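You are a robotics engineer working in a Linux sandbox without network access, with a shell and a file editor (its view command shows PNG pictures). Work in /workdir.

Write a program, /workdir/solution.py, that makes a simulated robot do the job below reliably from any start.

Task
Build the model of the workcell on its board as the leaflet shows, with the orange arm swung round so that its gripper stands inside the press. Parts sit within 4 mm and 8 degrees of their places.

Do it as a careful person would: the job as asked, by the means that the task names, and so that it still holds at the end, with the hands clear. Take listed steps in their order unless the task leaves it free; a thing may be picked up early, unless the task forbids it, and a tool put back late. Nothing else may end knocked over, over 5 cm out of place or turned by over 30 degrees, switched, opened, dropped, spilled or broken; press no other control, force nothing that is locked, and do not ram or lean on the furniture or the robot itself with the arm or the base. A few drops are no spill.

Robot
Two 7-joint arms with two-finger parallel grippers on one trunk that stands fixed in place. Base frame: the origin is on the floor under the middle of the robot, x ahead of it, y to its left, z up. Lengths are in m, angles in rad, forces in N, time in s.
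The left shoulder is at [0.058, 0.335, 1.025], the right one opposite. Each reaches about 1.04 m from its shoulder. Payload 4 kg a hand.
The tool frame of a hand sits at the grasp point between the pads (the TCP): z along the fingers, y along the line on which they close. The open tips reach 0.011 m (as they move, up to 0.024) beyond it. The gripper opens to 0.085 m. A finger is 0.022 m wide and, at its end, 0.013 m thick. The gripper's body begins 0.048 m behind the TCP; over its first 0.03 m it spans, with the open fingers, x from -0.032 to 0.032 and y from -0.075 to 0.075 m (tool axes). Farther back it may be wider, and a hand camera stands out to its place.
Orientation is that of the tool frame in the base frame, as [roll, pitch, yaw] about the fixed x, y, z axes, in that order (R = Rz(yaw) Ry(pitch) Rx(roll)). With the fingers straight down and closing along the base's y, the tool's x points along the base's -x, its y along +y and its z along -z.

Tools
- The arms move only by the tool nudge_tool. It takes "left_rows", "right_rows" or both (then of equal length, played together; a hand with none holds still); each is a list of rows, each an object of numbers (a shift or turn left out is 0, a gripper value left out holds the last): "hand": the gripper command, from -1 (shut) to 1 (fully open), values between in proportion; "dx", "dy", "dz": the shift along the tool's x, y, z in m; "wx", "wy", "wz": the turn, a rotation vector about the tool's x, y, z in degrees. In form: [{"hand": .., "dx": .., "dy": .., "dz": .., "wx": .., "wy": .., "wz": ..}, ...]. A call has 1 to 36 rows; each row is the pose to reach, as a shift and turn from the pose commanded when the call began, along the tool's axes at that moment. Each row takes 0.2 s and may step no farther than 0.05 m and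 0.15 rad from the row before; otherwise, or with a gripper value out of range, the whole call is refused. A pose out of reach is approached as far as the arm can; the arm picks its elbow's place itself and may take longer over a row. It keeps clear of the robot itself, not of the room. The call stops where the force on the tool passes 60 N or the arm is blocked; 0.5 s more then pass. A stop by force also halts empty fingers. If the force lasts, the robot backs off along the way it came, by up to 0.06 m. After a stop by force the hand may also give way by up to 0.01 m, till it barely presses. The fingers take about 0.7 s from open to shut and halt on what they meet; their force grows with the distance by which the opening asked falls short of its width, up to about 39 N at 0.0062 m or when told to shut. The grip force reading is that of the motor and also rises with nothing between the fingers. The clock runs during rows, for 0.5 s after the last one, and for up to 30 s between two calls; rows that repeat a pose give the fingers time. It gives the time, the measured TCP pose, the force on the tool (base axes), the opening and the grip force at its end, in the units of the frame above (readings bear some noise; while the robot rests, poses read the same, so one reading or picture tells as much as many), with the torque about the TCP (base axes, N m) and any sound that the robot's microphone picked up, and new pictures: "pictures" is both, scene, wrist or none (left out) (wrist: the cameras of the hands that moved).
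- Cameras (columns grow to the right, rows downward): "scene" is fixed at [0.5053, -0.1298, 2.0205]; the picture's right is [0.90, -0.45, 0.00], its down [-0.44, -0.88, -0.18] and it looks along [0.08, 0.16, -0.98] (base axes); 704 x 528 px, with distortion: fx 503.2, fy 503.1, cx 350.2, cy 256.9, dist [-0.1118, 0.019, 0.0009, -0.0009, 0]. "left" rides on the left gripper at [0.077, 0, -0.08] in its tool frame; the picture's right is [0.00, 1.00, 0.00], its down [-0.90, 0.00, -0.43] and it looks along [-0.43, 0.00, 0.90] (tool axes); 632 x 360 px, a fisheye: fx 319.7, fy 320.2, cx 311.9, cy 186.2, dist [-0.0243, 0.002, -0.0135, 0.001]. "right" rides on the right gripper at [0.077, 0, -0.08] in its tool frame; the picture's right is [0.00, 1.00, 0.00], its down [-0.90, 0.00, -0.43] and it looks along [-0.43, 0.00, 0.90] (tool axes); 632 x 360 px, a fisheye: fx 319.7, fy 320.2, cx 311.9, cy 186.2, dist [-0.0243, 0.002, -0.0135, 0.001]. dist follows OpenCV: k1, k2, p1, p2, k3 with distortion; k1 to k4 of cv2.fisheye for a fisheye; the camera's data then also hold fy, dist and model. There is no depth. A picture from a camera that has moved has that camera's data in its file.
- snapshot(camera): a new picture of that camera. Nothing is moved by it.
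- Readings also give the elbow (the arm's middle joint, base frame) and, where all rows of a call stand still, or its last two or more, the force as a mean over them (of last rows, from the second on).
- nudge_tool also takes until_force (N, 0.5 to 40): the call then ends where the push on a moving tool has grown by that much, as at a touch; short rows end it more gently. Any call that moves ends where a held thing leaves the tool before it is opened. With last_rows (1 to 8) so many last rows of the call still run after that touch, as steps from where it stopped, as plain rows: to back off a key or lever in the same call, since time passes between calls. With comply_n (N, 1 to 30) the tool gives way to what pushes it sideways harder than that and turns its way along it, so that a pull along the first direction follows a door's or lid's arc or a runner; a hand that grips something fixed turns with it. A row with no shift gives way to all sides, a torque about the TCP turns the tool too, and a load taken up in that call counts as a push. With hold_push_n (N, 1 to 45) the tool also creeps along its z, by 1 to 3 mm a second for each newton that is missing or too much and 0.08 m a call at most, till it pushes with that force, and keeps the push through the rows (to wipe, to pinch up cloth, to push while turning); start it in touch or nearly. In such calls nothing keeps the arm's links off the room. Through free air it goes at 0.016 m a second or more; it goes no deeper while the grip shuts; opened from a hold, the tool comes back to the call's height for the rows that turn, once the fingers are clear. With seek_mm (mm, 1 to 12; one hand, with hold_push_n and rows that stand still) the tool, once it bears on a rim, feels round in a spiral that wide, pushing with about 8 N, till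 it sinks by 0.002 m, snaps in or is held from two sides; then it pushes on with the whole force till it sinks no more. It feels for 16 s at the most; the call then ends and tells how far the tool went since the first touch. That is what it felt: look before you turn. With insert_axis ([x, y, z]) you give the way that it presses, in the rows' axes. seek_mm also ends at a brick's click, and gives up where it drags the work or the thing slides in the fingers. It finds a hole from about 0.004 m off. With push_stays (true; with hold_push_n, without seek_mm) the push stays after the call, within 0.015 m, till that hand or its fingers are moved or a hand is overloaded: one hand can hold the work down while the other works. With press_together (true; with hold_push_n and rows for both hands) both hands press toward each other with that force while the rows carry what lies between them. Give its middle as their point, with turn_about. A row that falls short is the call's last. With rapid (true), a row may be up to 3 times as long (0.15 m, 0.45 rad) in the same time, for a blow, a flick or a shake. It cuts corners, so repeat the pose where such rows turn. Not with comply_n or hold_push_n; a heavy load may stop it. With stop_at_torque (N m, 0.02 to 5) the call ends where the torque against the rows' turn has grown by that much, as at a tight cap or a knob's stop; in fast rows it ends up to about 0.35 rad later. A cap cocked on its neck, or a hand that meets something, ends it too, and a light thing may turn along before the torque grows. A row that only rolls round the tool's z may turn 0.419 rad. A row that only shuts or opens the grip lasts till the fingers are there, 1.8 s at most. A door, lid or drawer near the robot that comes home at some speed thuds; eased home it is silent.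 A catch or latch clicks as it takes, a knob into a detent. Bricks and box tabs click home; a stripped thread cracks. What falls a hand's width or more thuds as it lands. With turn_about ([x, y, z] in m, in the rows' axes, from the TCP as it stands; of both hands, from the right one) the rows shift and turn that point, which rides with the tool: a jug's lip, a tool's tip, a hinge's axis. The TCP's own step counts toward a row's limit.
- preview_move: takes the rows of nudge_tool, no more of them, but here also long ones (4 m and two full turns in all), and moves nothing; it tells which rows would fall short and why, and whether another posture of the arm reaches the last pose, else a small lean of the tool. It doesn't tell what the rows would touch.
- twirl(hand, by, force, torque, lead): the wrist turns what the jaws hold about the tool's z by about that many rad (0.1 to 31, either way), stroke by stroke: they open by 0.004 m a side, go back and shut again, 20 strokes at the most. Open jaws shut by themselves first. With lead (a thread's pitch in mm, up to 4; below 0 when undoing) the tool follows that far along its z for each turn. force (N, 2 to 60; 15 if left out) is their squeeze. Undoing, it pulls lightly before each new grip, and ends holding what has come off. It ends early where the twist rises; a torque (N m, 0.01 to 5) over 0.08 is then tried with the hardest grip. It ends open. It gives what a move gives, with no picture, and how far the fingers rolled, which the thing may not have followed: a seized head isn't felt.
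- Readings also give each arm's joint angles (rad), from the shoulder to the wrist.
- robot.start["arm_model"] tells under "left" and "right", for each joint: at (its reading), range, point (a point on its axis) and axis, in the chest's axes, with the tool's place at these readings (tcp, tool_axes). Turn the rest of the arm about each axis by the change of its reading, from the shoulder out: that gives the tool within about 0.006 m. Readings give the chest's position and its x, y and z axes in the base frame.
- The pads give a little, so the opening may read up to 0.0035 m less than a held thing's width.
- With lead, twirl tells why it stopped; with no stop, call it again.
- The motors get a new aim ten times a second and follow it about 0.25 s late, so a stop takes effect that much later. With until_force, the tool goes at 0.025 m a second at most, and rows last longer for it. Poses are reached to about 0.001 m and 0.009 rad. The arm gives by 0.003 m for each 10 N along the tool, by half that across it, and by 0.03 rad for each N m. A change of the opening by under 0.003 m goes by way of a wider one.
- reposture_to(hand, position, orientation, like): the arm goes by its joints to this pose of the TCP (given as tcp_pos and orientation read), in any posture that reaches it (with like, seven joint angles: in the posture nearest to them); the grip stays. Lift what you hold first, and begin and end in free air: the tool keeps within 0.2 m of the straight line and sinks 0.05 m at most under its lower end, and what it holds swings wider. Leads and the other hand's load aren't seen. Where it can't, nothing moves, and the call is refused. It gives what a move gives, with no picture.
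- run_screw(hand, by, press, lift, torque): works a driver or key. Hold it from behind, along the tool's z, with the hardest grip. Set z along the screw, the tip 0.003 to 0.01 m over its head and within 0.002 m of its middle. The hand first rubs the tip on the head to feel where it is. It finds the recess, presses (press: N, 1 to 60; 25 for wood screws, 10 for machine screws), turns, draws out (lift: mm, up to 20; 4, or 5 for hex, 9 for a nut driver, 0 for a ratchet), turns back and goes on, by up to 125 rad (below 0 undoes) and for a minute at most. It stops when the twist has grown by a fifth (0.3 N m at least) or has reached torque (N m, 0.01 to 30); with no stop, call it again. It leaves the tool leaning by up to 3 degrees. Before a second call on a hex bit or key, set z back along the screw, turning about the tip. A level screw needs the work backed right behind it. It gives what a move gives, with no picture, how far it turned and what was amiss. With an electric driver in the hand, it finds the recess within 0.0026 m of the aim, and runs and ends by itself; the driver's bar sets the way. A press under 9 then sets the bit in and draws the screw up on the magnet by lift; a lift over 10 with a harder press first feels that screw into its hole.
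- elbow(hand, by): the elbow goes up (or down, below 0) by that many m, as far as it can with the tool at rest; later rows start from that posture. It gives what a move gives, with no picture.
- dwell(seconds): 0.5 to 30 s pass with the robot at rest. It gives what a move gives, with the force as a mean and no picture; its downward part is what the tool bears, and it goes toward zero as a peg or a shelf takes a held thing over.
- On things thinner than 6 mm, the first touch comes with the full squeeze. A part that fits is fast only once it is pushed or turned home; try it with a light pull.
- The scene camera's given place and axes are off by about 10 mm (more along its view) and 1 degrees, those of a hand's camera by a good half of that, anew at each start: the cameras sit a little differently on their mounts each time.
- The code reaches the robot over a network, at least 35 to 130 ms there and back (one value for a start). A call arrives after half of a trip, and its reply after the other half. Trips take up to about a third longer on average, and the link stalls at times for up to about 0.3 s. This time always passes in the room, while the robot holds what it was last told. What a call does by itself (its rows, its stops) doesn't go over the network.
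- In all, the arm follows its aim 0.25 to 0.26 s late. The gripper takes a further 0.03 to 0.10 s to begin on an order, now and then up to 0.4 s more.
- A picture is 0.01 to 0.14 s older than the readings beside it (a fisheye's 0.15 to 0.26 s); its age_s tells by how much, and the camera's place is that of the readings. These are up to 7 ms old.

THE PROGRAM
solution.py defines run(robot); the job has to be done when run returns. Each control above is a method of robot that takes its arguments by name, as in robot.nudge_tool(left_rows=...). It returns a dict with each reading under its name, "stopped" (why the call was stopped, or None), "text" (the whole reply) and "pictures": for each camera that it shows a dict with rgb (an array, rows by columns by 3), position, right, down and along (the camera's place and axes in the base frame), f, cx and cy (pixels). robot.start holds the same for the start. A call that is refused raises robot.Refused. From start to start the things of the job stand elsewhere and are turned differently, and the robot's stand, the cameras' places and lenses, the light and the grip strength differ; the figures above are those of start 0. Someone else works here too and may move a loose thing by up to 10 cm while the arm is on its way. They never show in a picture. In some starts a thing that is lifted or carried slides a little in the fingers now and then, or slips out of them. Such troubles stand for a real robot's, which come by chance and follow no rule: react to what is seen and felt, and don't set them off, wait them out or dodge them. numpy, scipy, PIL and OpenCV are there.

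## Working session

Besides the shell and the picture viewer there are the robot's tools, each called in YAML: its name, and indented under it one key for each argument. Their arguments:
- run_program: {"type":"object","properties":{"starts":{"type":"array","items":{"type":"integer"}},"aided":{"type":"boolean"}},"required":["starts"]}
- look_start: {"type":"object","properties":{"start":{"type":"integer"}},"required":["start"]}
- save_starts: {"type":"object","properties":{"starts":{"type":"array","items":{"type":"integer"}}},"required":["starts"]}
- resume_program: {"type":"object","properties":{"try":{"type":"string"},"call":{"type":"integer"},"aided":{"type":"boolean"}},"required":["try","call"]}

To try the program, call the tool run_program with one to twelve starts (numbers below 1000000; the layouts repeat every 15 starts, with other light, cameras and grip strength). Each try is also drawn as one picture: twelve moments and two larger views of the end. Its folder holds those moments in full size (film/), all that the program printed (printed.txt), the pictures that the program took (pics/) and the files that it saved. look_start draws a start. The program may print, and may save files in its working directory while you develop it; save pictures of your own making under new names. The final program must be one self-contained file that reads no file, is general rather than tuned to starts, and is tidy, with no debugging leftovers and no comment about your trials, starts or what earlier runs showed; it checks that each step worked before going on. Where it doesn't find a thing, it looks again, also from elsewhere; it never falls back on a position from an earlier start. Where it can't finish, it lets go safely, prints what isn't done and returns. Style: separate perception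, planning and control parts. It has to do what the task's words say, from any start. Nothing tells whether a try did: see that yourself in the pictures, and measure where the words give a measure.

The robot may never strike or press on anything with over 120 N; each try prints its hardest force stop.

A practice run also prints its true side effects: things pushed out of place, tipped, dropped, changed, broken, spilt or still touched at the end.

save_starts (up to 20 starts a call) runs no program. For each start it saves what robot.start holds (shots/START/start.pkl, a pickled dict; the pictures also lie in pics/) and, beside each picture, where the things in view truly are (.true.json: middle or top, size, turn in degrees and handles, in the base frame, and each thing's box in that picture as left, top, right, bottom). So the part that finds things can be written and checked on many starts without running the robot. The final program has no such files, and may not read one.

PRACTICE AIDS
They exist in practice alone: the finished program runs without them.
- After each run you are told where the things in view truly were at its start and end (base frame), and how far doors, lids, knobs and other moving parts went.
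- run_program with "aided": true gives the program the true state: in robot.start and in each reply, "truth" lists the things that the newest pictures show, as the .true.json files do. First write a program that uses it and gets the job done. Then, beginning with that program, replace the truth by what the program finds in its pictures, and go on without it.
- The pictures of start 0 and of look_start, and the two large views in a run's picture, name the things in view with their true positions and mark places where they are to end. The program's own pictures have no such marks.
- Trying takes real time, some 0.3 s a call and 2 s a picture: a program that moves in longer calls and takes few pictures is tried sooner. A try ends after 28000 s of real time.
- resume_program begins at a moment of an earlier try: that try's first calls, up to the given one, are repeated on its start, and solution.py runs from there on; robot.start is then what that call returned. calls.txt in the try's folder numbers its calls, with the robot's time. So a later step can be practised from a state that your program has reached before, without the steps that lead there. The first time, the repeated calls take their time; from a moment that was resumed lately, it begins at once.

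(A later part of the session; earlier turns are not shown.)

```bash
cd /workdir && ls && wc -l src/*.py && cat dev/build.sh && cat src/00_head.py src/10_shapes.py
```

```text
dev
old
pics
runs
shots
solution.py
src
src_bak011
src_bak013
start0
v
  105 src/00_head.py
  265 src/10_shapes.py
  202 src/20_see.py
  137 src/25_search.py
  237 src/28_scene.py
  332 src/30_plan.py
  455 src/40_control.py
 1733 total
#!/bin/sh
cd /workdir && cat src/*.py "$@" > solution.py && python -c "import ast;ast.parse(open('solution.py').read())" && wc -l solution.py
"""Builds the workcell model on its layout board, step by step as the leaflet shows.

The file has four parts: the shapes of the things, perception, planning and control.
Poses are 4 x 4 matrices in the base frame, in metres; shapes are written down in millimetres.
"""
import collections
import contextlib
import functools
import itertools
from dataclasses import dataclass

import cv2
import numpy as np
from scipy.ndimage import maximum_filter
from scipy.optimize import least_squares
from scipy.spatial import ConvexHull
from scipy.spatial.transform import Rotation

MM = 0.001
UP = np.array([0.0, 0.0, 1.0])
BENCH = np.array([[0.45, -0.55, 0.68], [1.08, 0.72, 0.82]])  # the space before the robot that is searched


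def frame(position=(0, 0, 0), yaw=0.0, rotation=None):
    """A pose from a position, a turn about z in degrees and a rotation that precedes that turn."""
    pose = np.eye(4)
    c, s = np.cos(np.radians(yaw)), np.sin(np.radians(yaw))
    pose[:2, :2] = [[c, -s], [s, c]]
    if rotation is not None:
        pose[:3, :3] = pose[:3, :3] @ rotation
    pose[:3, 3] = position
    return pose


def spin(vector):
    return Rotation.from_rotvec(vector).as_matrix()


def turn_of(rotation):
    return Rotation.from_matrix(rotation[:3, :3]).as_rotvec()


def inverse(pose):
    return frame(-pose[:3, 3] @ pose[:3, :3], rotation=pose[:3, :3].T)


def apply(pose, points):
    return np.asarray(points, float) @ pose[:3, :3].T + pose[:3, 3]


def shifted(pose, shift):
    return frame(pose[:3, 3] + shift, rotation=pose[:3, :3])


def moved(pose, step, pivot):
    """The pose after a shift step[:3] and a turn step[3:] about the pivot."""
    rotation = spin(step[3:])
    return frame(pivot + step[:3] + rotation @ (pose[:3, 3] - pivot), rotation=rotation @ pose[:3, :3])


def turned(pose, degrees, pivot):
    """The pose after a turn about the upright through the pivot."""
    return moved(pose, np.r_[0, 0, 0, np.radians(degrees) * UP], pivot)


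def step_between(start, end):
    """Shift of the origin and rotation vector that lead from one pose to the other."""
    return np.r_[end[:3, 3] - start[:3, 3], turn_of(end[:3, :3] @ start[:3, :3].T)]


def yaw_of(pose):
    return np.degrees(np.arctan2(pose[1, 0] - pose[0, 1], pose[0, 0] + pose[1, 1]))


def tilt_of(pose):
    return np.degrees(np.arccos(np.clip(pose[2, 2], -1, 1)))


def wrap(degrees):
    return (degrees + 180) % 360 - 180


def unit(vectors):
    return vectors / np.maximum(np.linalg.norm(vectors, axis=-1, keepdims=True), 1e-12)


def attitude(heading, swing=(0, 0, 0)):
    """The tool's rotation: fingers down, swung by a rotation vector, and the camera's side turned to a heading."""
    return frame(yaw=heading)[:3, :3] @ spin(swing) @ np.diag([1.0, -1, -1])


def leaning(heading, lean):
    """The attitude with the fingers leaned toward the camera's side."""
    return attitude(heading, (0, -np.radians(lean), 0))


def heading_and_swing(pose):
    """Undoes attitude."""
    axis = np.cross(-UP, pose[:3, 2])
    swing = unit(axis) * np.arctan2(np.linalg.norm(axis), -pose[2, 2])
    side = spin(-swing) @ pose[:3, 0]
    heading = np.degrees(np.arctan2(side[1], side[0]))
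    return heading, swing @ frame(yaw=heading)[:3, :3]


# ======================================================================================
# Shapes
# ======================================================================================

NOTHING, BOARD, POCKET, BLACK, SLATE, GREY, STEEL, WHITE, CREAM, ORANGE, BLUE, YELLOW, BARS, PRINT = range(14)

# The ranges of log brightness, log red to green and log blue to green, each beside that of the bench's wood.
COLOURS = {
    BOARD: ((-0.2, 0.3), (-0.19, -0.11), (0.15, 0.27)), POCKET: ((-1.2, -0.3), (-0.21, -0.08), (0.15, 0.35)),
    BLACK: ((-2.0, -0.7), (-0.2, -0.02), (0.08, 0.35)), SLATE: ((-1.2, 0.0), (-0.2, -0.04), (0.12, 0.35)),
    GREY: ((-0.6, 0.4), (-0.2, -0.06), (0.14, 0.32)), STEEL: ((-0.5, 0.6), (-0.22, -0.05), (0.13, 0.33)),
    WHITE: ((0.2, 0.7), (-0.2, -0.1), (0.2, 0.32)), CREAM: ((-0.4, 0.5), (-0.17, -0.06), (-0.03, 0.14)),
    ORANGE: ((-1.3, 0.0), (0.3, 0.9), (-0.7, -0.1)), BLUE: ((-1.0, 0.1), (-0.7, -0.3), (0.55, 1.0)),
    YELLOW: ((-0.5, 0.4), (-0.08, 0.14), (-1.2, -0.35)), BARS: ((-1.8, -0.4), (-0.18, 0.06), (-0.05, 0.3)),
    PRINT: ((-0.6, 0.7), (-0.2, -0.08), (0.14, 0.3))}


class Solid:
    """A convex body of one material, given by its corners in mm."""

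    def __init__(self, corners, material, smooth=False, crisp=True):
        self.corners = np.asarray(corners, float) * MM
        self.material, self.smooth, self.crisp = material, smooth, crisp
        hull = ConvexHull(self.corners)
        planes, face = np.unique(hull.equations.round(6) + 0.0, axis=0, return_inverse=True)
        self.normals, self.offsets = planes[:, :3], -planes[:, 3]
        self.triangles = self.corners[hull.simplices]
        self.triangle_normals = hull.equations[:, :3]
        face = face.ravel()
        self.edges = [self.corners[np.delete(hull.simplices[i], k)]
                      for i, others in enumerate(hull.neighbors) for k, j in enumerate(others)
                      if i < j and self.normals[face[i]] @ self.normals[face[j]] < 0.9999]

    def depth(self, points):
        """Roughly how far the points lie outside; below zero inside."""
        return (points @ self.normals.T - self.offsets).max(1)

    def crossing(self, origin, rays):
        """Where the rays go in and out, and by which faces."""
        along = rays @ self.normals.T
        reach = (self.offsets - self.normals @ origin) / np.where(np.abs(along) < 1e-12, 1e-12, along)
        enter, leave = np.where(along <= -1e-12, reach, -np.inf), np.where(along > -1e-12, reach, np.inf)
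        first, last, rows = enter.argmax(1), leave.argmin(1), np.arange(len(rays))
        return enter[rows, first], leave[rows, last], first, last


def box(xs, ys, zs, material, **how):
    """A box; a single number stands for a span that is centred on zero."""
    spans = [(-span / 2, span / 2) if np.isscalar(span) else span for span in (xs, ys, zs)]
    return Solid(list(itertools.product(*spans)), material, **how)


def block(x, y, size_x, size_y, zs, material, **how):
    return box((x - size_x / 2, x + size_x / 2), (y - size_y / 2, y + size_y / 2), zs, material, **how)


def disc(a, b, radius):
    count = 24 if radius > 6 else 12
    angles = (np.arange(count) + 0.5) * 2 * np.pi / count
    radius = radius * 2 / (1 + np.cos(np.pi / count))
    return np.c_[a + radius * np.cos(angles), b + radius * np.sin(angles)]


def post(x, y, radius, zs, material, **how):
    return Solid([(a, b, z) for a, b in disc(x, y, radius) for z in zs], material, smooth=True, **how)


def slab(profile, width, material, **how):
    """An outline in the x-z plane, drawn out along y."""
    return Solid([(x, y, z) for x, z in profile for y in (-width / 2, width / 2)], material, **how)


def both(*values):
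    """The values with every choice of signs."""
    return list(itertools.product(*[(-value, value) for value in values]))


class Shape:
    """A union of solids, less some hollows."""

    def __init__(self, solids, hollows=(), spacing=1.5):
        self.solids, self.hollows = solids, hollows
        self.corners = np.vstack([solid.corners for solid in solids])
        self.low, self.high = self.corners.min(0), self.corners.max(0)
        self.middle = (self.low + self.high) / 2
        self.radius = np.linalg.norm(self.corners - self.middle, axis=1).max()
        if spacing:
            self._sample_edges(spacing * MM)
            self._sample_faces(max(3 * MM, 1.5 * spacing * MM))

    def depth(self, points):
        depth = np.min([solid.depth(points) for solid in self.solids], axis=0)
        return np.max([depth] + [-hollow.depth(points) for hollow in self.hollows], axis=0)

    def _sample_edges(self, spacing):
        points, tangents = [], []
        for solid in [*self.solids, *self.hollows]:
            for start, end in solid.edges if solid.crisp else ():
                count = max(1, int(np.linalg.norm(end - start) / spacing))
                points.append(start + (end - start) * ((np.arange(count) + 0.5) / count)[:, None])
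                tangents.append(np.tile(unit(end - start), (count, 1)))
        points, tangents = np.vstack(points), np.vstack(tangents)
        keep = np.abs(self.depth(points)) < 0.1 * MM
        keep &= np.min([solid.depth(points) for solid in self.solids], axis=0) > -0.1 * MM
        self.edge_points, self.edge_tangents = points[keep], tangents[keep]

    def _sample_faces(self, spacing):
        random = np.random.default_rng(0)
        found = []
        for solid, sign in [(solid, 1) for solid in self.solids] + [(hollow, -1) for hollow in self.hollows]:
            sides = solid.triangles[:, 1:] - solid.triangles[:, :1]
            areas = np.linalg.norm(np.cross(sides[:, 0], sides[:, 1]), axis=1) / 2
            which = random.choice(len(areas), int(4 * areas.sum() / spacing ** 2) + 4, p=areas / areas.sum())
            points = np.einsum("ij,ijk->ik", random.dirichlet(np.ones(3), len(which)), solid.triangles[which])
            found.append(np.c_[points, sign * solid.triangle_normals[which], np.full(len(which), solid.material)])
        found = np.vstack(found)
        outside = self.depth(found[:, :3] + found[:, 3:6] * 0.2 * MM) > 0
        found = found[outside & (self.depth(found[:, :3] - found[:, 3:6] * 0.2 * MM) < 0)]
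        found = found[np.unique(np.floor(found[:, :3] / spacing + 0.37), axis=0, return_index=True)[1]]
        self.face_points, self.face_normals, self.face_materials = found[:, :3], found[:, 3:6], found[:, 6].astype(int)

    def rests(self):
        """The poses in which the shape can lie on a level surface at the origin, upright first."""
        centre = self.face_points.mean(0)
        hull = ConvexHull(self.corners)
        rests = [np.eye(4)]
        for plane in np.unique(hull.equations.round(5), axis=0):
            down = plane[:3]
            feet = self.corners[self.corners @ down + plane[3] > -0.3 * MM]
            rotation = Rotation.align_vectors([-UP], [down])[0].as_matrix()
            foot = ConvexHull((feet - centre) @ rotation[:2].T)
            steady = -foot.equations[:, 2].max() > -0.2 * (centre @ down + plane[3])
            if steady and all(rest[2, :3] @ down > -0.98 for rest in rests):
                rests.append(frame(np.r_[-rotation[:2] @ centre, -plane[3]], rotation=rotation))
        return rests

    def cast(self, pose, origin, rays):
        """For unit rays from one origin: distance, normal, material and smoothness of the first hit."""
        origin, rays = apply(inverse(pose), origin), rays @ pose[:3, :3]
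        distance, normal = np.full(len(rays), np.inf), np.zeros((len(rays), 3))
        material, smooth = np.zeros(len(rays), int), np.zeros(len(rays), bool)
        offset = self.middle - origin
        near = np.flatnonzero(offset @ offset - (rays @ offset) ** 2 < self.radius ** 2)
        hollows = [hollow.crossing(origin, rays[near]) for hollow in self.hollows]
        for solid in self.solids if len(near) else ():
            enter, leave, face, _ = solid.crossing(origin, rays[near])
            facing, stuff = solid.normals[face], np.full(len(near), solid.material)
            for hollow, (start, end, _, wall) in zip(self.hollows, hollows):
                through = (start <= enter + 1e-6) & (enter < end)
                enter = np.where(through, end, enter)
                facing[through], stuff[through] = -hollow.normals[wall[through]], hollow.material
            hit = (enter > 0) & (enter < leave - 1e-6) & (enter < distance[near])
            rows = near[hit]
            distance[rows], normal[rows], material[rows], smooth[rows] = enter[hit], facing[hit], stuff[hit], solid.smooth
        return distance, normal @ pose[:3, :3].T, material, smooth


# The board's frame lies in its top face. Each part's frame lies in its underside, on the axis
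# of the foot or socket by which it is fitted, and is parallel to the board's in the finished model.
BOARD_THICKNESS, POCKET_DEPTH, POCKET_PLAY, PAINT = 14, 8, 1.7, (-0.5, 0.02)
POCKETS = {"conveyor": (158, 0, 42, 180), "vat": (-128, 62, 50, 60), "press": (-128, -45, 54, 76),
           "left fence": (-35, 95, 90, 14), "right fence": (70, 95, 90, 14), "pedestal": (35, -45, 44, 44)}

SHAPES = {
    "board": Shape(
        [box(400, 230, (-BOARD_THICKNESS, 0), BOARD), box((-55, 95), (-109.7, -94.8), PAINT, WHITE),
         block(121, -8, 2, 162, PAINT, YELLOW)] + [block(18.5, y, 207, 2, PAINT, YELLOW) for y in (-89, 73)],
        [block(x, y, a + POCKET_PLAY, b + POCKET_PLAY, (-POCKET_DEPTH, 0), POCKET)
         for x, y, a, b in POCKETS.values()], spacing=3),
    "conveyor": Shape(
        [box(42, 180, (0, 3), BLACK), box(41.6, 180, (41, 49), STEEL), box(37.4, 181, (46, 49.6), BLUE)]
        + [block(x, y, 5.8, 6, (3, 41), STEEL) for x in (-17.9, 17.9) for y in (-79, 0, 79)]
        + [block(x, y, 13, 14, (49.6, 53.3), WHITE) for x, y in both(9, 38.4) + both(9, 58.4)], spacing=2),
    "vat": Shape([slab([(x, z) for x in (-24.9, 24.9) for z in (0, 88)] + [(-10, 98), (10, 98)], 59.6, GREY)],
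                 spacing=2),
    "press": Shape(
        [box(53.8, 75.9, (0, 22.5), BLACK), box(49.6, 71.7, (22.5, 55), CREAM), box(43.2, 47, (55, 70.5), STEEL)]
        + [post(x, y, 4, (55, 112), STEEL) for x, y in both(20, 31)]
        + [post(x, y, 2.5, (112, 121), STEEL) for x, y in both(20, 31)], spacing=2),
    "fence": Shape(
        [box(89.6, 14, (0, 16), BLACK), box(80, 4, (94.5, 98), BLACK), box(80, 4, (56, 60.5), BLACK),
         box(80, 4, (16, 28.5), BLACK), box(80, 1.5, (28.5, 94.5), BARS, crisp=False)]
        + [block(x, 0, 5, 5, (16, 99.6), YELLOW) for x in (-42.5, 42.5)]),
    "pedestal": Shape([box(43.8, 43.8, (0, 21), SLATE), post(0, 0, 4.9, (21, 42.5), STEEL)]),
    "arm": Shape(
        [post(0, 0, 18.9, (0, 21.8), ORANGE), slab(disc(3.2, 31.5, 9.7), 25.8, ORANGE, smooth=True),
         slab(disc(3.2, 31.5, 5.6), 29.2, SLATE, smooth=True),
         slab([(-8, 21.8), (12.3, 21.8), (12.3, 33.9), (-6.4, 57.6), (-23.5, 57.6), (-23.5, 52)], 17.5, ORANGE),
         block(-15, 0, 7.3, 7.3, (57.6, 74.7), STEEL)], spacing=1.2),
    "forearm": Shape(
        [box(21.4, 19.3, (0, 16.5), ORANGE), box((10.7, 23.5), 13.1, (1.6, 14.4), SLATE),
         slab([(-10.7, 0), (-10.7, 14.8), (-68, 12.2), (-68, 0)], 14.3, ORANGE),
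         slab(disc(-72.5, 8, 7.5), 17.6, ORANGE, smooth=True), box((-102, -72.5), 13.4, (0, 4.2), ORANGE),
         block(-93, 0, 7.1, 7.1, (4.2, 16.8), STEEL)],
        [box(8.8, 8.8, (0, 16.5), ORANGE)], spacing=1.2),
    "gripper": Shape(
        [box(17.5, 17.5, (0, 12.5), STEEL), box((-33, -8.75), 11.5, (0, 8.4), STEEL),
         box((-77, -33), 35.3, (0, 9), STEEL)]
        + [post(x, y, 2.9, (9, 9.4), BLUE) for x, side in ((-68.7, 6), (-45.5, 13)) for y in (-side, side)],
        [box(9.8, 9.8, (0, 12.5), STEEL)], spacing=1.2),
    "crown": Shape([box(53.8, 79.9, (0, 19.6), CREAM)], [box(25.6, 53.4, (12.6, 19.6), CREAM)]),
    "cabinet": Shape([box(23.6, 51.5, (0, 39.5), GREY)]),
    "leaflet": Shape([Solid([(x, y + back, z) for x in (-210, 210) for y, z in ((-96, 0), (57, 265))
                             for back in (0, 4)], PRINT)], spacing=4),
}


@dataclass
class Joint:
    """How a part is fitted: on which other part, where (mm), and how deep it goes in or on (mm)."""
    base: str
    place: tuple
    depth: float


# The parts in the order of the leaflet's steps.
JOINTS = {
    **{name: Joint("board", (*POCKETS[name][:2], -POCKET_DEPTH), POCKET_DEPTH)
       for name in ("conveyor", "press", "vat", "right fence", "left fence", "pedestal")},
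    "arm": Joint("pedestal", (0, 0, 21), 21.5),
    "forearm": Joint("arm", (-15, 0, 57.6), 17.1),
    "gripper": Joint("forearm", (-93, 0, 4.2), 12.6),
    "crown": Joint("press", (0, 0, 112), 9),
    "cabinet": Joint("crown", (0, 0, 12.6), 7)}

# The parts of the orange arm, and how far each hangs forward in the play of its socket, in degrees.
SAGS = {"arm": 0, "forearm": 3, "gripper": 2}

# The turn about z, in degrees, after which a kind of thing is the same again.
PERIODS = {"conveyor": 180, "vat": 180, "press": 180, "fence": 180, "pedestal": 90, "arm": 360, "forearm": 360,
           "gripper": 360, "crown": 180, "cabinet": 180, "leaflet": 360}


def kind_of(name):
    return name.split()[-1]


def shape_of(name):
    return SHAPES[kind_of(name)]


def fingertip(gap):
    """How far the fingertips reach beyond the TCP at an opening."""
    return 0.011 + 0.0545 * (np.sqrt(1 - ((gap / 2 - 0.0044) / 0.0572) ** 2) - 0.746)


def hand_boxes(gap):
    """The hand in its tool frame as rows of lowest and highest corners; fingers first."""
    half, tip = gap / 2 / MM, fingertip(gap) / MM
    paired = [(-11.5, half, tip - 40, 11.5, half + 13.5, tip),
              (-16, half + 1, tip - 60, 16, half + 35, tip - 38),
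              (-20, max(half - 4, 0), -70, 20, half + 22, tip - 52),
              (-9, 60, -92, 9, 78, -33)]
    single = [(-32, -38, -100, 32, 38, -48), (-20, -75, -95, 20, 75, -70), (-42, -42, -350, 42, 42, -95),
              (35, -22, -122, 100, 22, -80), (35, -48, -172, 92, 48, -138), (-60, -22, -124, -30, 22, -80)]
    rows = [row for x0, y0, z0, x1, y1, z1 in paired
            for row in ((x0, y0, z0, x1, y1, z1), (x0, -y1, z0, x1, -y0, z1))]
    return np.array(rows + single).reshape(-1, 2, 3) * MM




@functools.cache
def hand_shape(gap):
    return Shape([box(*corners.T / MM, BLACK) for corners in hand_boxes(gap)], spacing=0)
```

```bash
cd /workdir && cat src/20_see.py src/25_search.py
```

```text
# ======================================================================================
# Perception
# ======================================================================================

BEVEL = 0.9 * MM


class View:
    """One picture of a hand's fisheye camera, with the camera's pose and that of the tool."""

    def __init__(self, picture, tool, gap, pose):
        self.rgb = np.asarray(picture["rgb"])
        self.focal = np.array([picture["f"], picture.get("fy", picture["f"])])
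        self.centre = np.array([picture["cx"], picture["cy"]])
        self.bend = np.asarray(picture["dist"], float)
        self.tool, self.gap, self.pose = tool, gap, pose
        self.smooth = cv2.GaussianBlur(self.rgb.astype(np.float32), (0, 0), 0.6)
        self.soft = cv2.GaussianBlur(self.smooth, (0, 0), 0.8)
        self.free = self._unblocked()
        self.colours, self.likenesses = self._colours(), {}

    def project(self, points, pose=None):
        local = apply(inverse(self.pose if pose is None else pose), points)
        side = np.hypot(local[..., 0], local[..., 1]) + 1e-12
        angle = np.minimum(np.arctan2(side, local[..., 2]), 1.3)
        square = angle ** 2
        k1, k2, k3, k4 = self.bend[:4]
        scale = angle * (1 + square * (k1 + square * (k2 + square * (k3 + square * k4)))) / side
        return local[..., :2] * scale[..., None] * self.focal + self.centre

    def _unblocked(self):
        """The pixels that show the room: neither the fingers nor the dark corners."""
        height, width = self.rgb.shape[:2]
        free = np.zeros((height, width), np.uint8)
        cv2.circle(free, tuple(int(c) for c in self.centre), int(self.focal[0] * 0.98), 1, -1)
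        free[:4], free[-4:], free[:, :4], free[:, -4:] = 0, 0, 0, 0
        self.field = free.astype(bool)
        for low, high in hand_boxes(self.gap)[:8]:
            corners = np.array(list(itertools.product(*[np.linspace(a, b, 4) for a, b in zip(low, high)])))
            outline = cv2.convexHull(self.project(apply(self.tool, corners)).round().astype(np.int32))
            cv2.fillConvexPoly(free, outline, 0)
            cv2.polylines(free, [outline], True, 0, 5)
        return free.astype(bool)

    def _colours(self):
        """The picture in the terms of COLOURS, which hardly depend on the light."""
        red, green, blue = np.log(self.smooth + 6).transpose(2, 0, 1)
        colours = np.dstack([green, red - green, blue - green])
        wood = self.free & (np.abs(colours - [5.1, 0.24, -0.4]) < [0.8, 0.16, 0.25]).all(2)
        return colours - (np.median(colours[wood], axis=0) if wood.mean() > 0.02 else [5.1, 0.21, -0.33])

    def likeness(self, material):
        """From 0 to 1, how much each pixel looks like the material."""
        if material not in self.likenesses:
            low, high = np.transpose(COLOURS[material])
            excess = (self.colours - np.clip(self.colours, low, high)) / [0.15, 0.04, 0.05]
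            self.likenesses[material] = np.exp(-0.5 * (excess ** 2).sum(2)).astype(np.float32)
        return self.likenesses[material]

    @staticmethod
    def lookup(image, pixels):
        columns = np.clip(pixels[..., 0] + 0.5, 0, image.shape[1] - 1).astype(int)
        return image[np.clip(pixels[..., 1] + 0.5, 0, image.shape[0] - 1).astype(int), columns]

    def hidden(self, points, others):
        """Which points lie behind the fingers or other things, or outside the picture."""
        hidden = ~self.lookup(self.free, self.project(points))
        rays = points - self.pose[:3, 3]
        for shape, pose in others:
            hidden |= shape.cast(pose, self.pose[:3, 3], unit(rays))[0] < np.linalg.norm(rays, axis=1) - MM
        return hidden


class Edges:
    """Points on edges as a view should show them, each with the direction across its edge in the picture."""

    def __init__(self, view, points, sideways, trust, rise=0):
        self.view, self.points, self.sideways, self.trust = view, points, sideways, trust
        self.rise, self.pixels = rise * np.ones(len(points)), view.project(points)
        along = view.project(points + np.cross(sideways, unit(points - view.pose[:3, 3])) * 0.1 * MM) - self.pixels
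        self.across = unit(along[:, ::-1] * [-1, 1])
        self.across *= np.sign(((view.project(points + sideways * 0.1 * MM) - self.pixels) * self.across).sum(1))[:, None]

    def match(self, reach):
        """How far across each point the picture has its edge (pixels), and a weight for that."""
        steps = np.arange(-reach - 1, reach + 1.01, 0.5)
        if not len(self.points):
            return np.zeros(0), np.zeros(0)
        along = self.across[:, ::-1] * [1, -1]
        line = self.pixels[:, None] + self.across[:, None] * steps[:, None]
        profile = 0
        for side in (-1, 0, 1):
            spots = (line + side * along[:, None]).astype(np.float32)
            profile = profile + cv2.remap(self.view.smooth, spots[..., 0], spots[..., 1], cv2.INTER_CUBIC) / 3
        slope = profile[:, 2:] - profile[:, :-2]
        strength = np.sqrt((slope ** 2).mean(2)) * (slope[..., 2] * self.rise[:, None] >= 0)
        before, here, after = strength[:, :-2], strength[:, 1:-1], strength[:, 2:]
        merit = np.where((here >= before) & (here > after), here, 0) * np.exp(-0.5 * (steps[2:-2] / reach) ** 2)
        rows, best = np.arange(len(merit)), merit.argmax(1)
        before, here, after = before[rows, best], here[rows, best], after[rows, best]
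        offset = steps[2:-2][best] + 0.25 * (after - before) / np.maximum(2 * here - before - after, 1e-6)
        weight = np.clip((here - 2.5) / 8, 0, 1) * (merit[rows, best] > 0) * self.trust
        return np.where(weight > 0, offset, 0), weight

    def motion(self, pivot):
        """Pixels across the edges for each unit of shift, and of turn about the pivot."""
        shift = np.stack([((self.view.project(self.points + 1e-5 * axis) - self.pixels) * self.across).sum(1)
                          for axis in np.eye(3)], axis=1) / 1e-5
        return np.c_[shift, np.cross(self.points - pivot, shift)]


def edges_of(view, shape, pose, others=(), lone=True):
    """The edges of a shape that a view should show; if lone, only those with no other edge close beside them."""
    eye, points = view.pose[:3, 3], apply(pose, shape.edge_points)
    keep = view.lookup(view.free, view.project(points))
    points, tangents = points[keep], shape.edge_tangents[keep] @ pose[:3, :3].T
    reach, rays = np.linalg.norm(points - eye, axis=1), unit(points - eye)
    sideways = np.cross(rays, tangents)
    good, sideways = np.linalg.norm(sideways, axis=1) > 0.3, unit(sideways)
    probes = unit(rays + sideways * (np.array([-2.4, -0.4, 0.4, 2.4]) / view.focal[0])[:, None, None])
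    distance, normal, material, smooth = [
        values.reshape(4, len(points), *values.shape[1:]) for values in shape.cast(pose, eye, probes.reshape(-1, 3))]
    distance = np.minimum(distance, 9.0)

    def differ(a, b):
        bent = (normal[a] * normal[b]).sum(1) < np.where(smooth[a] & smooth[b], 0.3, 0.9)
        spot = probes[b] * distance[b, :, None] - probes[a] * distance[a, :, None]
        apart = np.abs((spot * normal[a]).sum(1)) > 3 * MM
        return (material[a] != material[b]) | ((material[a] != NOTHING) & (bent | apart))

    good &= differ(1, 2) & (np.abs(np.minimum(distance[1], distance[2]) - reach) < 1.5 * MM)
    if lone:
        good &= ~differ(0, 1) & ~differ(2, 3)
    for side in (-4, 4):
        good[good] = ~view.hidden(points[good] + sideways[good] * (side * reach[good] / view.focal[0])[:, None], others)
    # Edges are rounded and lit from above, so the line between a top and a side shows a little down the side.
    crease = (np.abs(distance[1:3] - reach) < 3 * MM).all(0) & (((normal[2] - normal[1]) * sideways).sum(1) > 0.2)
    upper = np.where(normal[1][:, 2:] > normal[2][:, 2:], normal[1], normal[2])
    points = points - BEVEL * upper * (crease * np.abs(normal[1][:, 2] - normal[2][:, 2]))[:, None]
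    blue = np.select([material == WHITE, np.isin(material, (YELLOW, POCKET))], [1, -1], 0)
    rise = (blue[2] - blue[1]) * (material[1:3] == BOARD).any(0)
    return Edges(view, points[good], sideways[good], np.where(crease, 0.5, 1.0)[good], rise[good])


def solve(rows, offsets, weights, stiffness, pull, scale):
    """Robust least squares with a prior. Gives the step and its information matrix."""
    step = np.zeros(rows.shape[1])
    for width in (3, 2, 1.4, 1, 1, 1):
        trust = weights / (1 + ((offsets - rows @ step) / (scale * width)) ** 2) ** 2 / (2 * scale) ** 2
        information = rows.T @ (rows * trust[:, None]) + stiffness
        step = np.linalg.solve(information, rows.T @ (offsets * trust) + stiffness @ pull)
    return step, information


def slack(shift, turn, axes=np.eye(3)):
    """The stiffness of a prior with these spreads (mm, degrees) along and about the given axes."""
    stiffness = np.zeros((6, 6))
    stiffness[:3, :3] = axes @ np.diag(1 / (np.ones(3) * shift * MM) ** 2) @ axes.T
    stiffness[3:, 3:] = axes @ np.diag(1 / np.radians(np.ones(3) * turn) ** 2) @ axes.T
    return stiffness


class Fit:
    """A fitted pose, which of its edge points were found in place, and the pose's spread."""

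    def __init__(self, pose, found, information):
        self.pose, self.found, self.count = pose, found, len(found)
        self.support = found.sum() / max(self.count, 1)
        self.spread = np.sqrt(np.diag(np.linalg.inv(information)))


def fit_edges(edges_at, pose, stiffness, reaches):
    """Moves a pose till its edges, which a function lists view by view, lie on those in the pictures."""
    expected = pose
    for reach in reaches:
        by_view = edges_at(pose)
        offsets, weights = np.hstack([edges.match(reach) for edges in by_view])
        rows = np.vstack([edges.motion(pose[:3, 3]) for edges in by_view])
        scale = reach / 4 + 0.3 * (len(by_view) > 1)
        step, information = solve(rows, offsets, weights, stiffness, step_between(pose, expected), scale)
        pose = moved(pose, step, pose[:3, 3])
    return Fit(pose, (np.abs(offsets - rows @ step) < 0.3 + scale) & (weights > 0.1), information)


def fit_pose(views, shape, pose, stiffness, others=(), reaches=(5, 3, 2, 2)):
    return fit_edges(lambda now: [edges_of(view, shape, now, others) for view in views], pose, stiffness, reaches)


def colour_share(views, shape, pose, others=()):
    """How well the pictures show the shape's colours where it would be, from 0 to 1."""
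    some = slice(None, None, 1 + len(shape.face_points) // 1000)
    points, normals = apply(pose, shape.face_points[some]), shape.face_normals[some] @ pose[:3, :3].T
    values = [np.zeros(1)]
    for view in views:
        eye = view.pose[:3, 3]
        rays = unit(points - eye)
        seen = np.flatnonzero((normals * rays).sum(1) < -0.25)
        seen = seen[shape.cast(pose, eye, rays[seen])[0] > np.linalg.norm(points[seen] - eye, axis=1) - MM]
        seen = seen[~view.hidden(points[seen], others)]
        pixels, materials = view.project(points[seen]), shape.face_materials[some][seen]
        values += [view.lookup(view.likeness(material), pixels[materials == material]) for material in set(materials)]
    return np.concatenate(values).mean()


class Stencil:
    """A shape as it looks from straight above: its edges, and spots on its top faces."""

    def __init__(self, shape, rest, ceiling=np.inf):
        self.rest = rest
        eye = apply(rest, shape.middle) + 5 * UP

        def tops(points):
            rays = unit(points - eye)
            distance, _, material, _ = shape.cast(rest, eye, rays)
            return eye[2] + rays[:, 2] * np.minimum(distance, 9.0), material

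        points = apply(rest, shape.edge_points)
        across = np.cross(UP, shape.edge_tangents @ rest[:3, :3].T)
        level = np.linalg.norm(across, axis=1) > 0.5
        points, across = points[level], unit(across[level])
        (left, one), (right, other) = tops(points + across * MM), tops(points - across * MM)
        keep = (np.abs(np.maximum(left, right) - points[:, 2]) < 2 * MM) & (points[:, 2] < ceiling)
        keep &= (np.abs(left - right) > 3 * MM) | (one != other)
        keep = self._some(np.flatnonzero(keep), 70)
        self.edges, self.bearings = points[keep], np.arctan2(across[keep, 1], across[keep, 0])
        points = apply(rest, shape.face_points)
        keep = points[:, 2] < ceiling
        for aside in np.array([(1, 0, 0), (-1, 0, 0), (0, 1, 0), (0, -1, 0)]) * 1.2 * MM:
            height, material = tops(points + aside)
            keep &= (np.abs(height - points[:, 2]) < 2.5 * MM) & (material == shape.face_materials)
        keep = self._some(np.flatnonzero(keep), 40)
        self.spots, self.materials = points[keep], shape.face_materials[keep]
        self.radius = np.linalg.norm(self.edges[:, :2], axis=1).max()

    @staticmethod
    def _some(rows, count):
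        return np.random.default_rng(0).permutation(rows)[:count]


@functools.cache
def stencils(kind):
    """One stencil for each way in which a kind of thing can lie, upright first."""
    if kind in ("board", "leaflet"):
        return [Stencil(SHAPES[kind], np.eye(4), ceiling=0.13)]
    return [Stencil(SHAPES[kind], rest) for rest in SHAPES[kind].rests()]


class Relief:
    """What some views show on level planes over a patch of the table, for sliding stencils across."""

    STOREY, MESH = 4 * MM, 6

    def __init__(self, views, low, high, margin, cell=2 * MM):
        self.views, self.cell, self.border, self.layers = views, cell, int(margin / cell) + 2, {}
        self.low, self.size = np.asarray(low), ((np.asarray(high) - low) / cell).astype(int) + 1
        meshes = np.indices((self.size + 2 * self.border) // self.MESH + 1).transpose(1, 2, 0)
        self.nodes = self.low + cell * ((meshes + 0.5) * self.MESH - 0.5 - self.border)

    def _pixels(self, view, height):
        """Where a view shows the cells at a height; worked out at the nodes of a coarser mesh."""
        pixels = view.project(np.dstack([self.nodes, np.full(self.nodes.shape[:2], height)]))
        return cv2.resize(pixels.astype(np.float32), None, fx=self.MESH, fy=self.MESH)

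    def layer(self, height, material=None):
        """The mean over the views of how much a plane looks like a material, or else of its edges' directions."""
        key = (round(height / self.STOREY), material)
        if key not in self.layers:
            total, count = 0, 0
            for view in self.views:
                pixels = self._pixels(view, key[0] * self.STOREY)
                seen = cv2.remap(view.free.astype(np.float32), pixels, None, cv2.INTER_NEAREST)
                if material is None:
                    flat = cv2.remap(view.soft, pixels, None, cv2.INTER_LINEAR)
                    dx, dy = [cv2.Sobel(flat, cv2.CV_32F, *order, scale=0.25) for order in ((0, 1), (1, 0))]
                    xx, yy, xy = [(a * b).mean(2) for a, b in ((dx, dx), (dy, dy), (dx, dy))]
                    value = np.stack([xx - yy, 2 * xy]) / (xx + yy + 12 ** 2)
                else:
                    value = cv2.remap(view.likeness(material), pixels, None, cv2.INTER_LINEAR)[None]
                total, count = total + value * seen, count + seen
            mean = (total / np.maximum(count, min(1.5, len(self.views)))).astype(np.float32)
            self.layers[key] = [cv2.GaussianBlur(plane, (0, 0), 0.8) for plane in mean]
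        return self.layers[key]

    def _scores(self, stencil, pose, colour):
        terms = []
        for point, bearing in zip(apply(pose, stencil.edges), 2 * (stencil.bearings + np.radians(yaw_of(pose)))):
            terms += [(point, plane, share / len(stencil.edges))
                      for plane, share in zip(self.layer(point[2]), (np.cos(bearing), np.sin(bearing)))]
        for point, material in zip(apply(pose, stencil.spots), stencil.materials if colour else ()):
            terms.append((point, self.layer(point[2], material)[0], colour / len(stencil.spots)))
        scores = np.zeros(self.size, np.float32)
        for point, plane, weight in terms:
            i, j = np.round(point[:2] / self.cell).astype(int) + self.border
            cv2.scaleAdd(plane[i:i + self.size[0], j:j + self.size[1]], float(weight), scores, scores)
        return scores

    def search(self, stencil, heights, yaws, colour=0.0):
        """Yields (score, pose) for a stencil that stands at one of the heights, the best place first."""
        poses = [frame((0, 0, height), yaw) for height in heights for yaw in yaws]
        best, which = np.full(self.size, -np.inf, np.float32), np.zeros(self.size, int)
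        for number, pose in enumerate(poses):
            scores = self._scores(stencil, pose, colour)
            which[scores > best], best = number, np.maximum(best, scores)
        peaks = np.argwhere(best == maximum_filter(best, 7))
        for i, j in peaks[np.argsort(-best[tuple(peaks.T)])[:100]]:
            place = [*(self.low + self.cell * np.array([i, j])), 0]
            yield best[i, j], shifted(poses[which[i, j]], place) @ stencil.rest


def find_board(view, guess=None):
    """The board's pose as one view has it, near a guess or anywhere on the bench; None if it is not there."""
    stencil = stencils("board")[0]
    if guess is None:
        relief = Relief([view], *BENCH[:, :2], stencil.radius, 5 * MM)
        _, guess = next(relief.search(stencil, np.arange(*BENCH[:, 2], 0.016), np.arange(0, 360, 3)))
    relief = Relief([view], guess[:2, 3] - 0.04, guess[:2, 3] + 0.04, stencil.radius, 3 * MM)
    _, pose = next(relief.search(stencil, guess[2, 3] + np.arange(-3, 4) * 0.008, yaw_of(guess) + np.arange(-3, 4)))
    fit = fit_pose([view], SHAPES["board"], pose, slack(10, 2), reaches=(8, 6, 4, 3, 2, 2))
    return fit if fit.support > 0.6 and fit.count > 120 else None


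def calibrate(sightings, mounts):
    """The board's pose and the cameras' places on the hands that agree best with (side, view, fit) sightings."""
    sides, first = list(mounts), sightings[0][2].pose

    def unpack(x):
        return (frame(first[:3, 3] + x[:3], yaw_of(first) + np.degrees(x[3])),
                {side: mounts[side] @ frame(part[:3], rotation=spin(part[3:]))
                 for side, part in zip(sides, x[4:].reshape(-1, 6))})

    def errors(x):
        board, found = unpack(x)
        rows = [x[4:] / np.tile([8, 8, 8, 15, 15, 15], len(sides)) / MM]
        for side, view, fit in sightings:
            step = step_between(view.tool @ found[side] @ inverse(view.pose) @ fit.pose, board)
            rows.append(step / np.hypot(np.array([0.7, 0.7, 0.6, 2, 2, 1.7]) * MM, 3 * fit.spread))
        return np.concatenate(rows)

    return unpack(least_squares(errors, np.zeros(4 + 6 * len(sides)), loss="soft_l1", f_scale=2, x_scale=MM).x)
```

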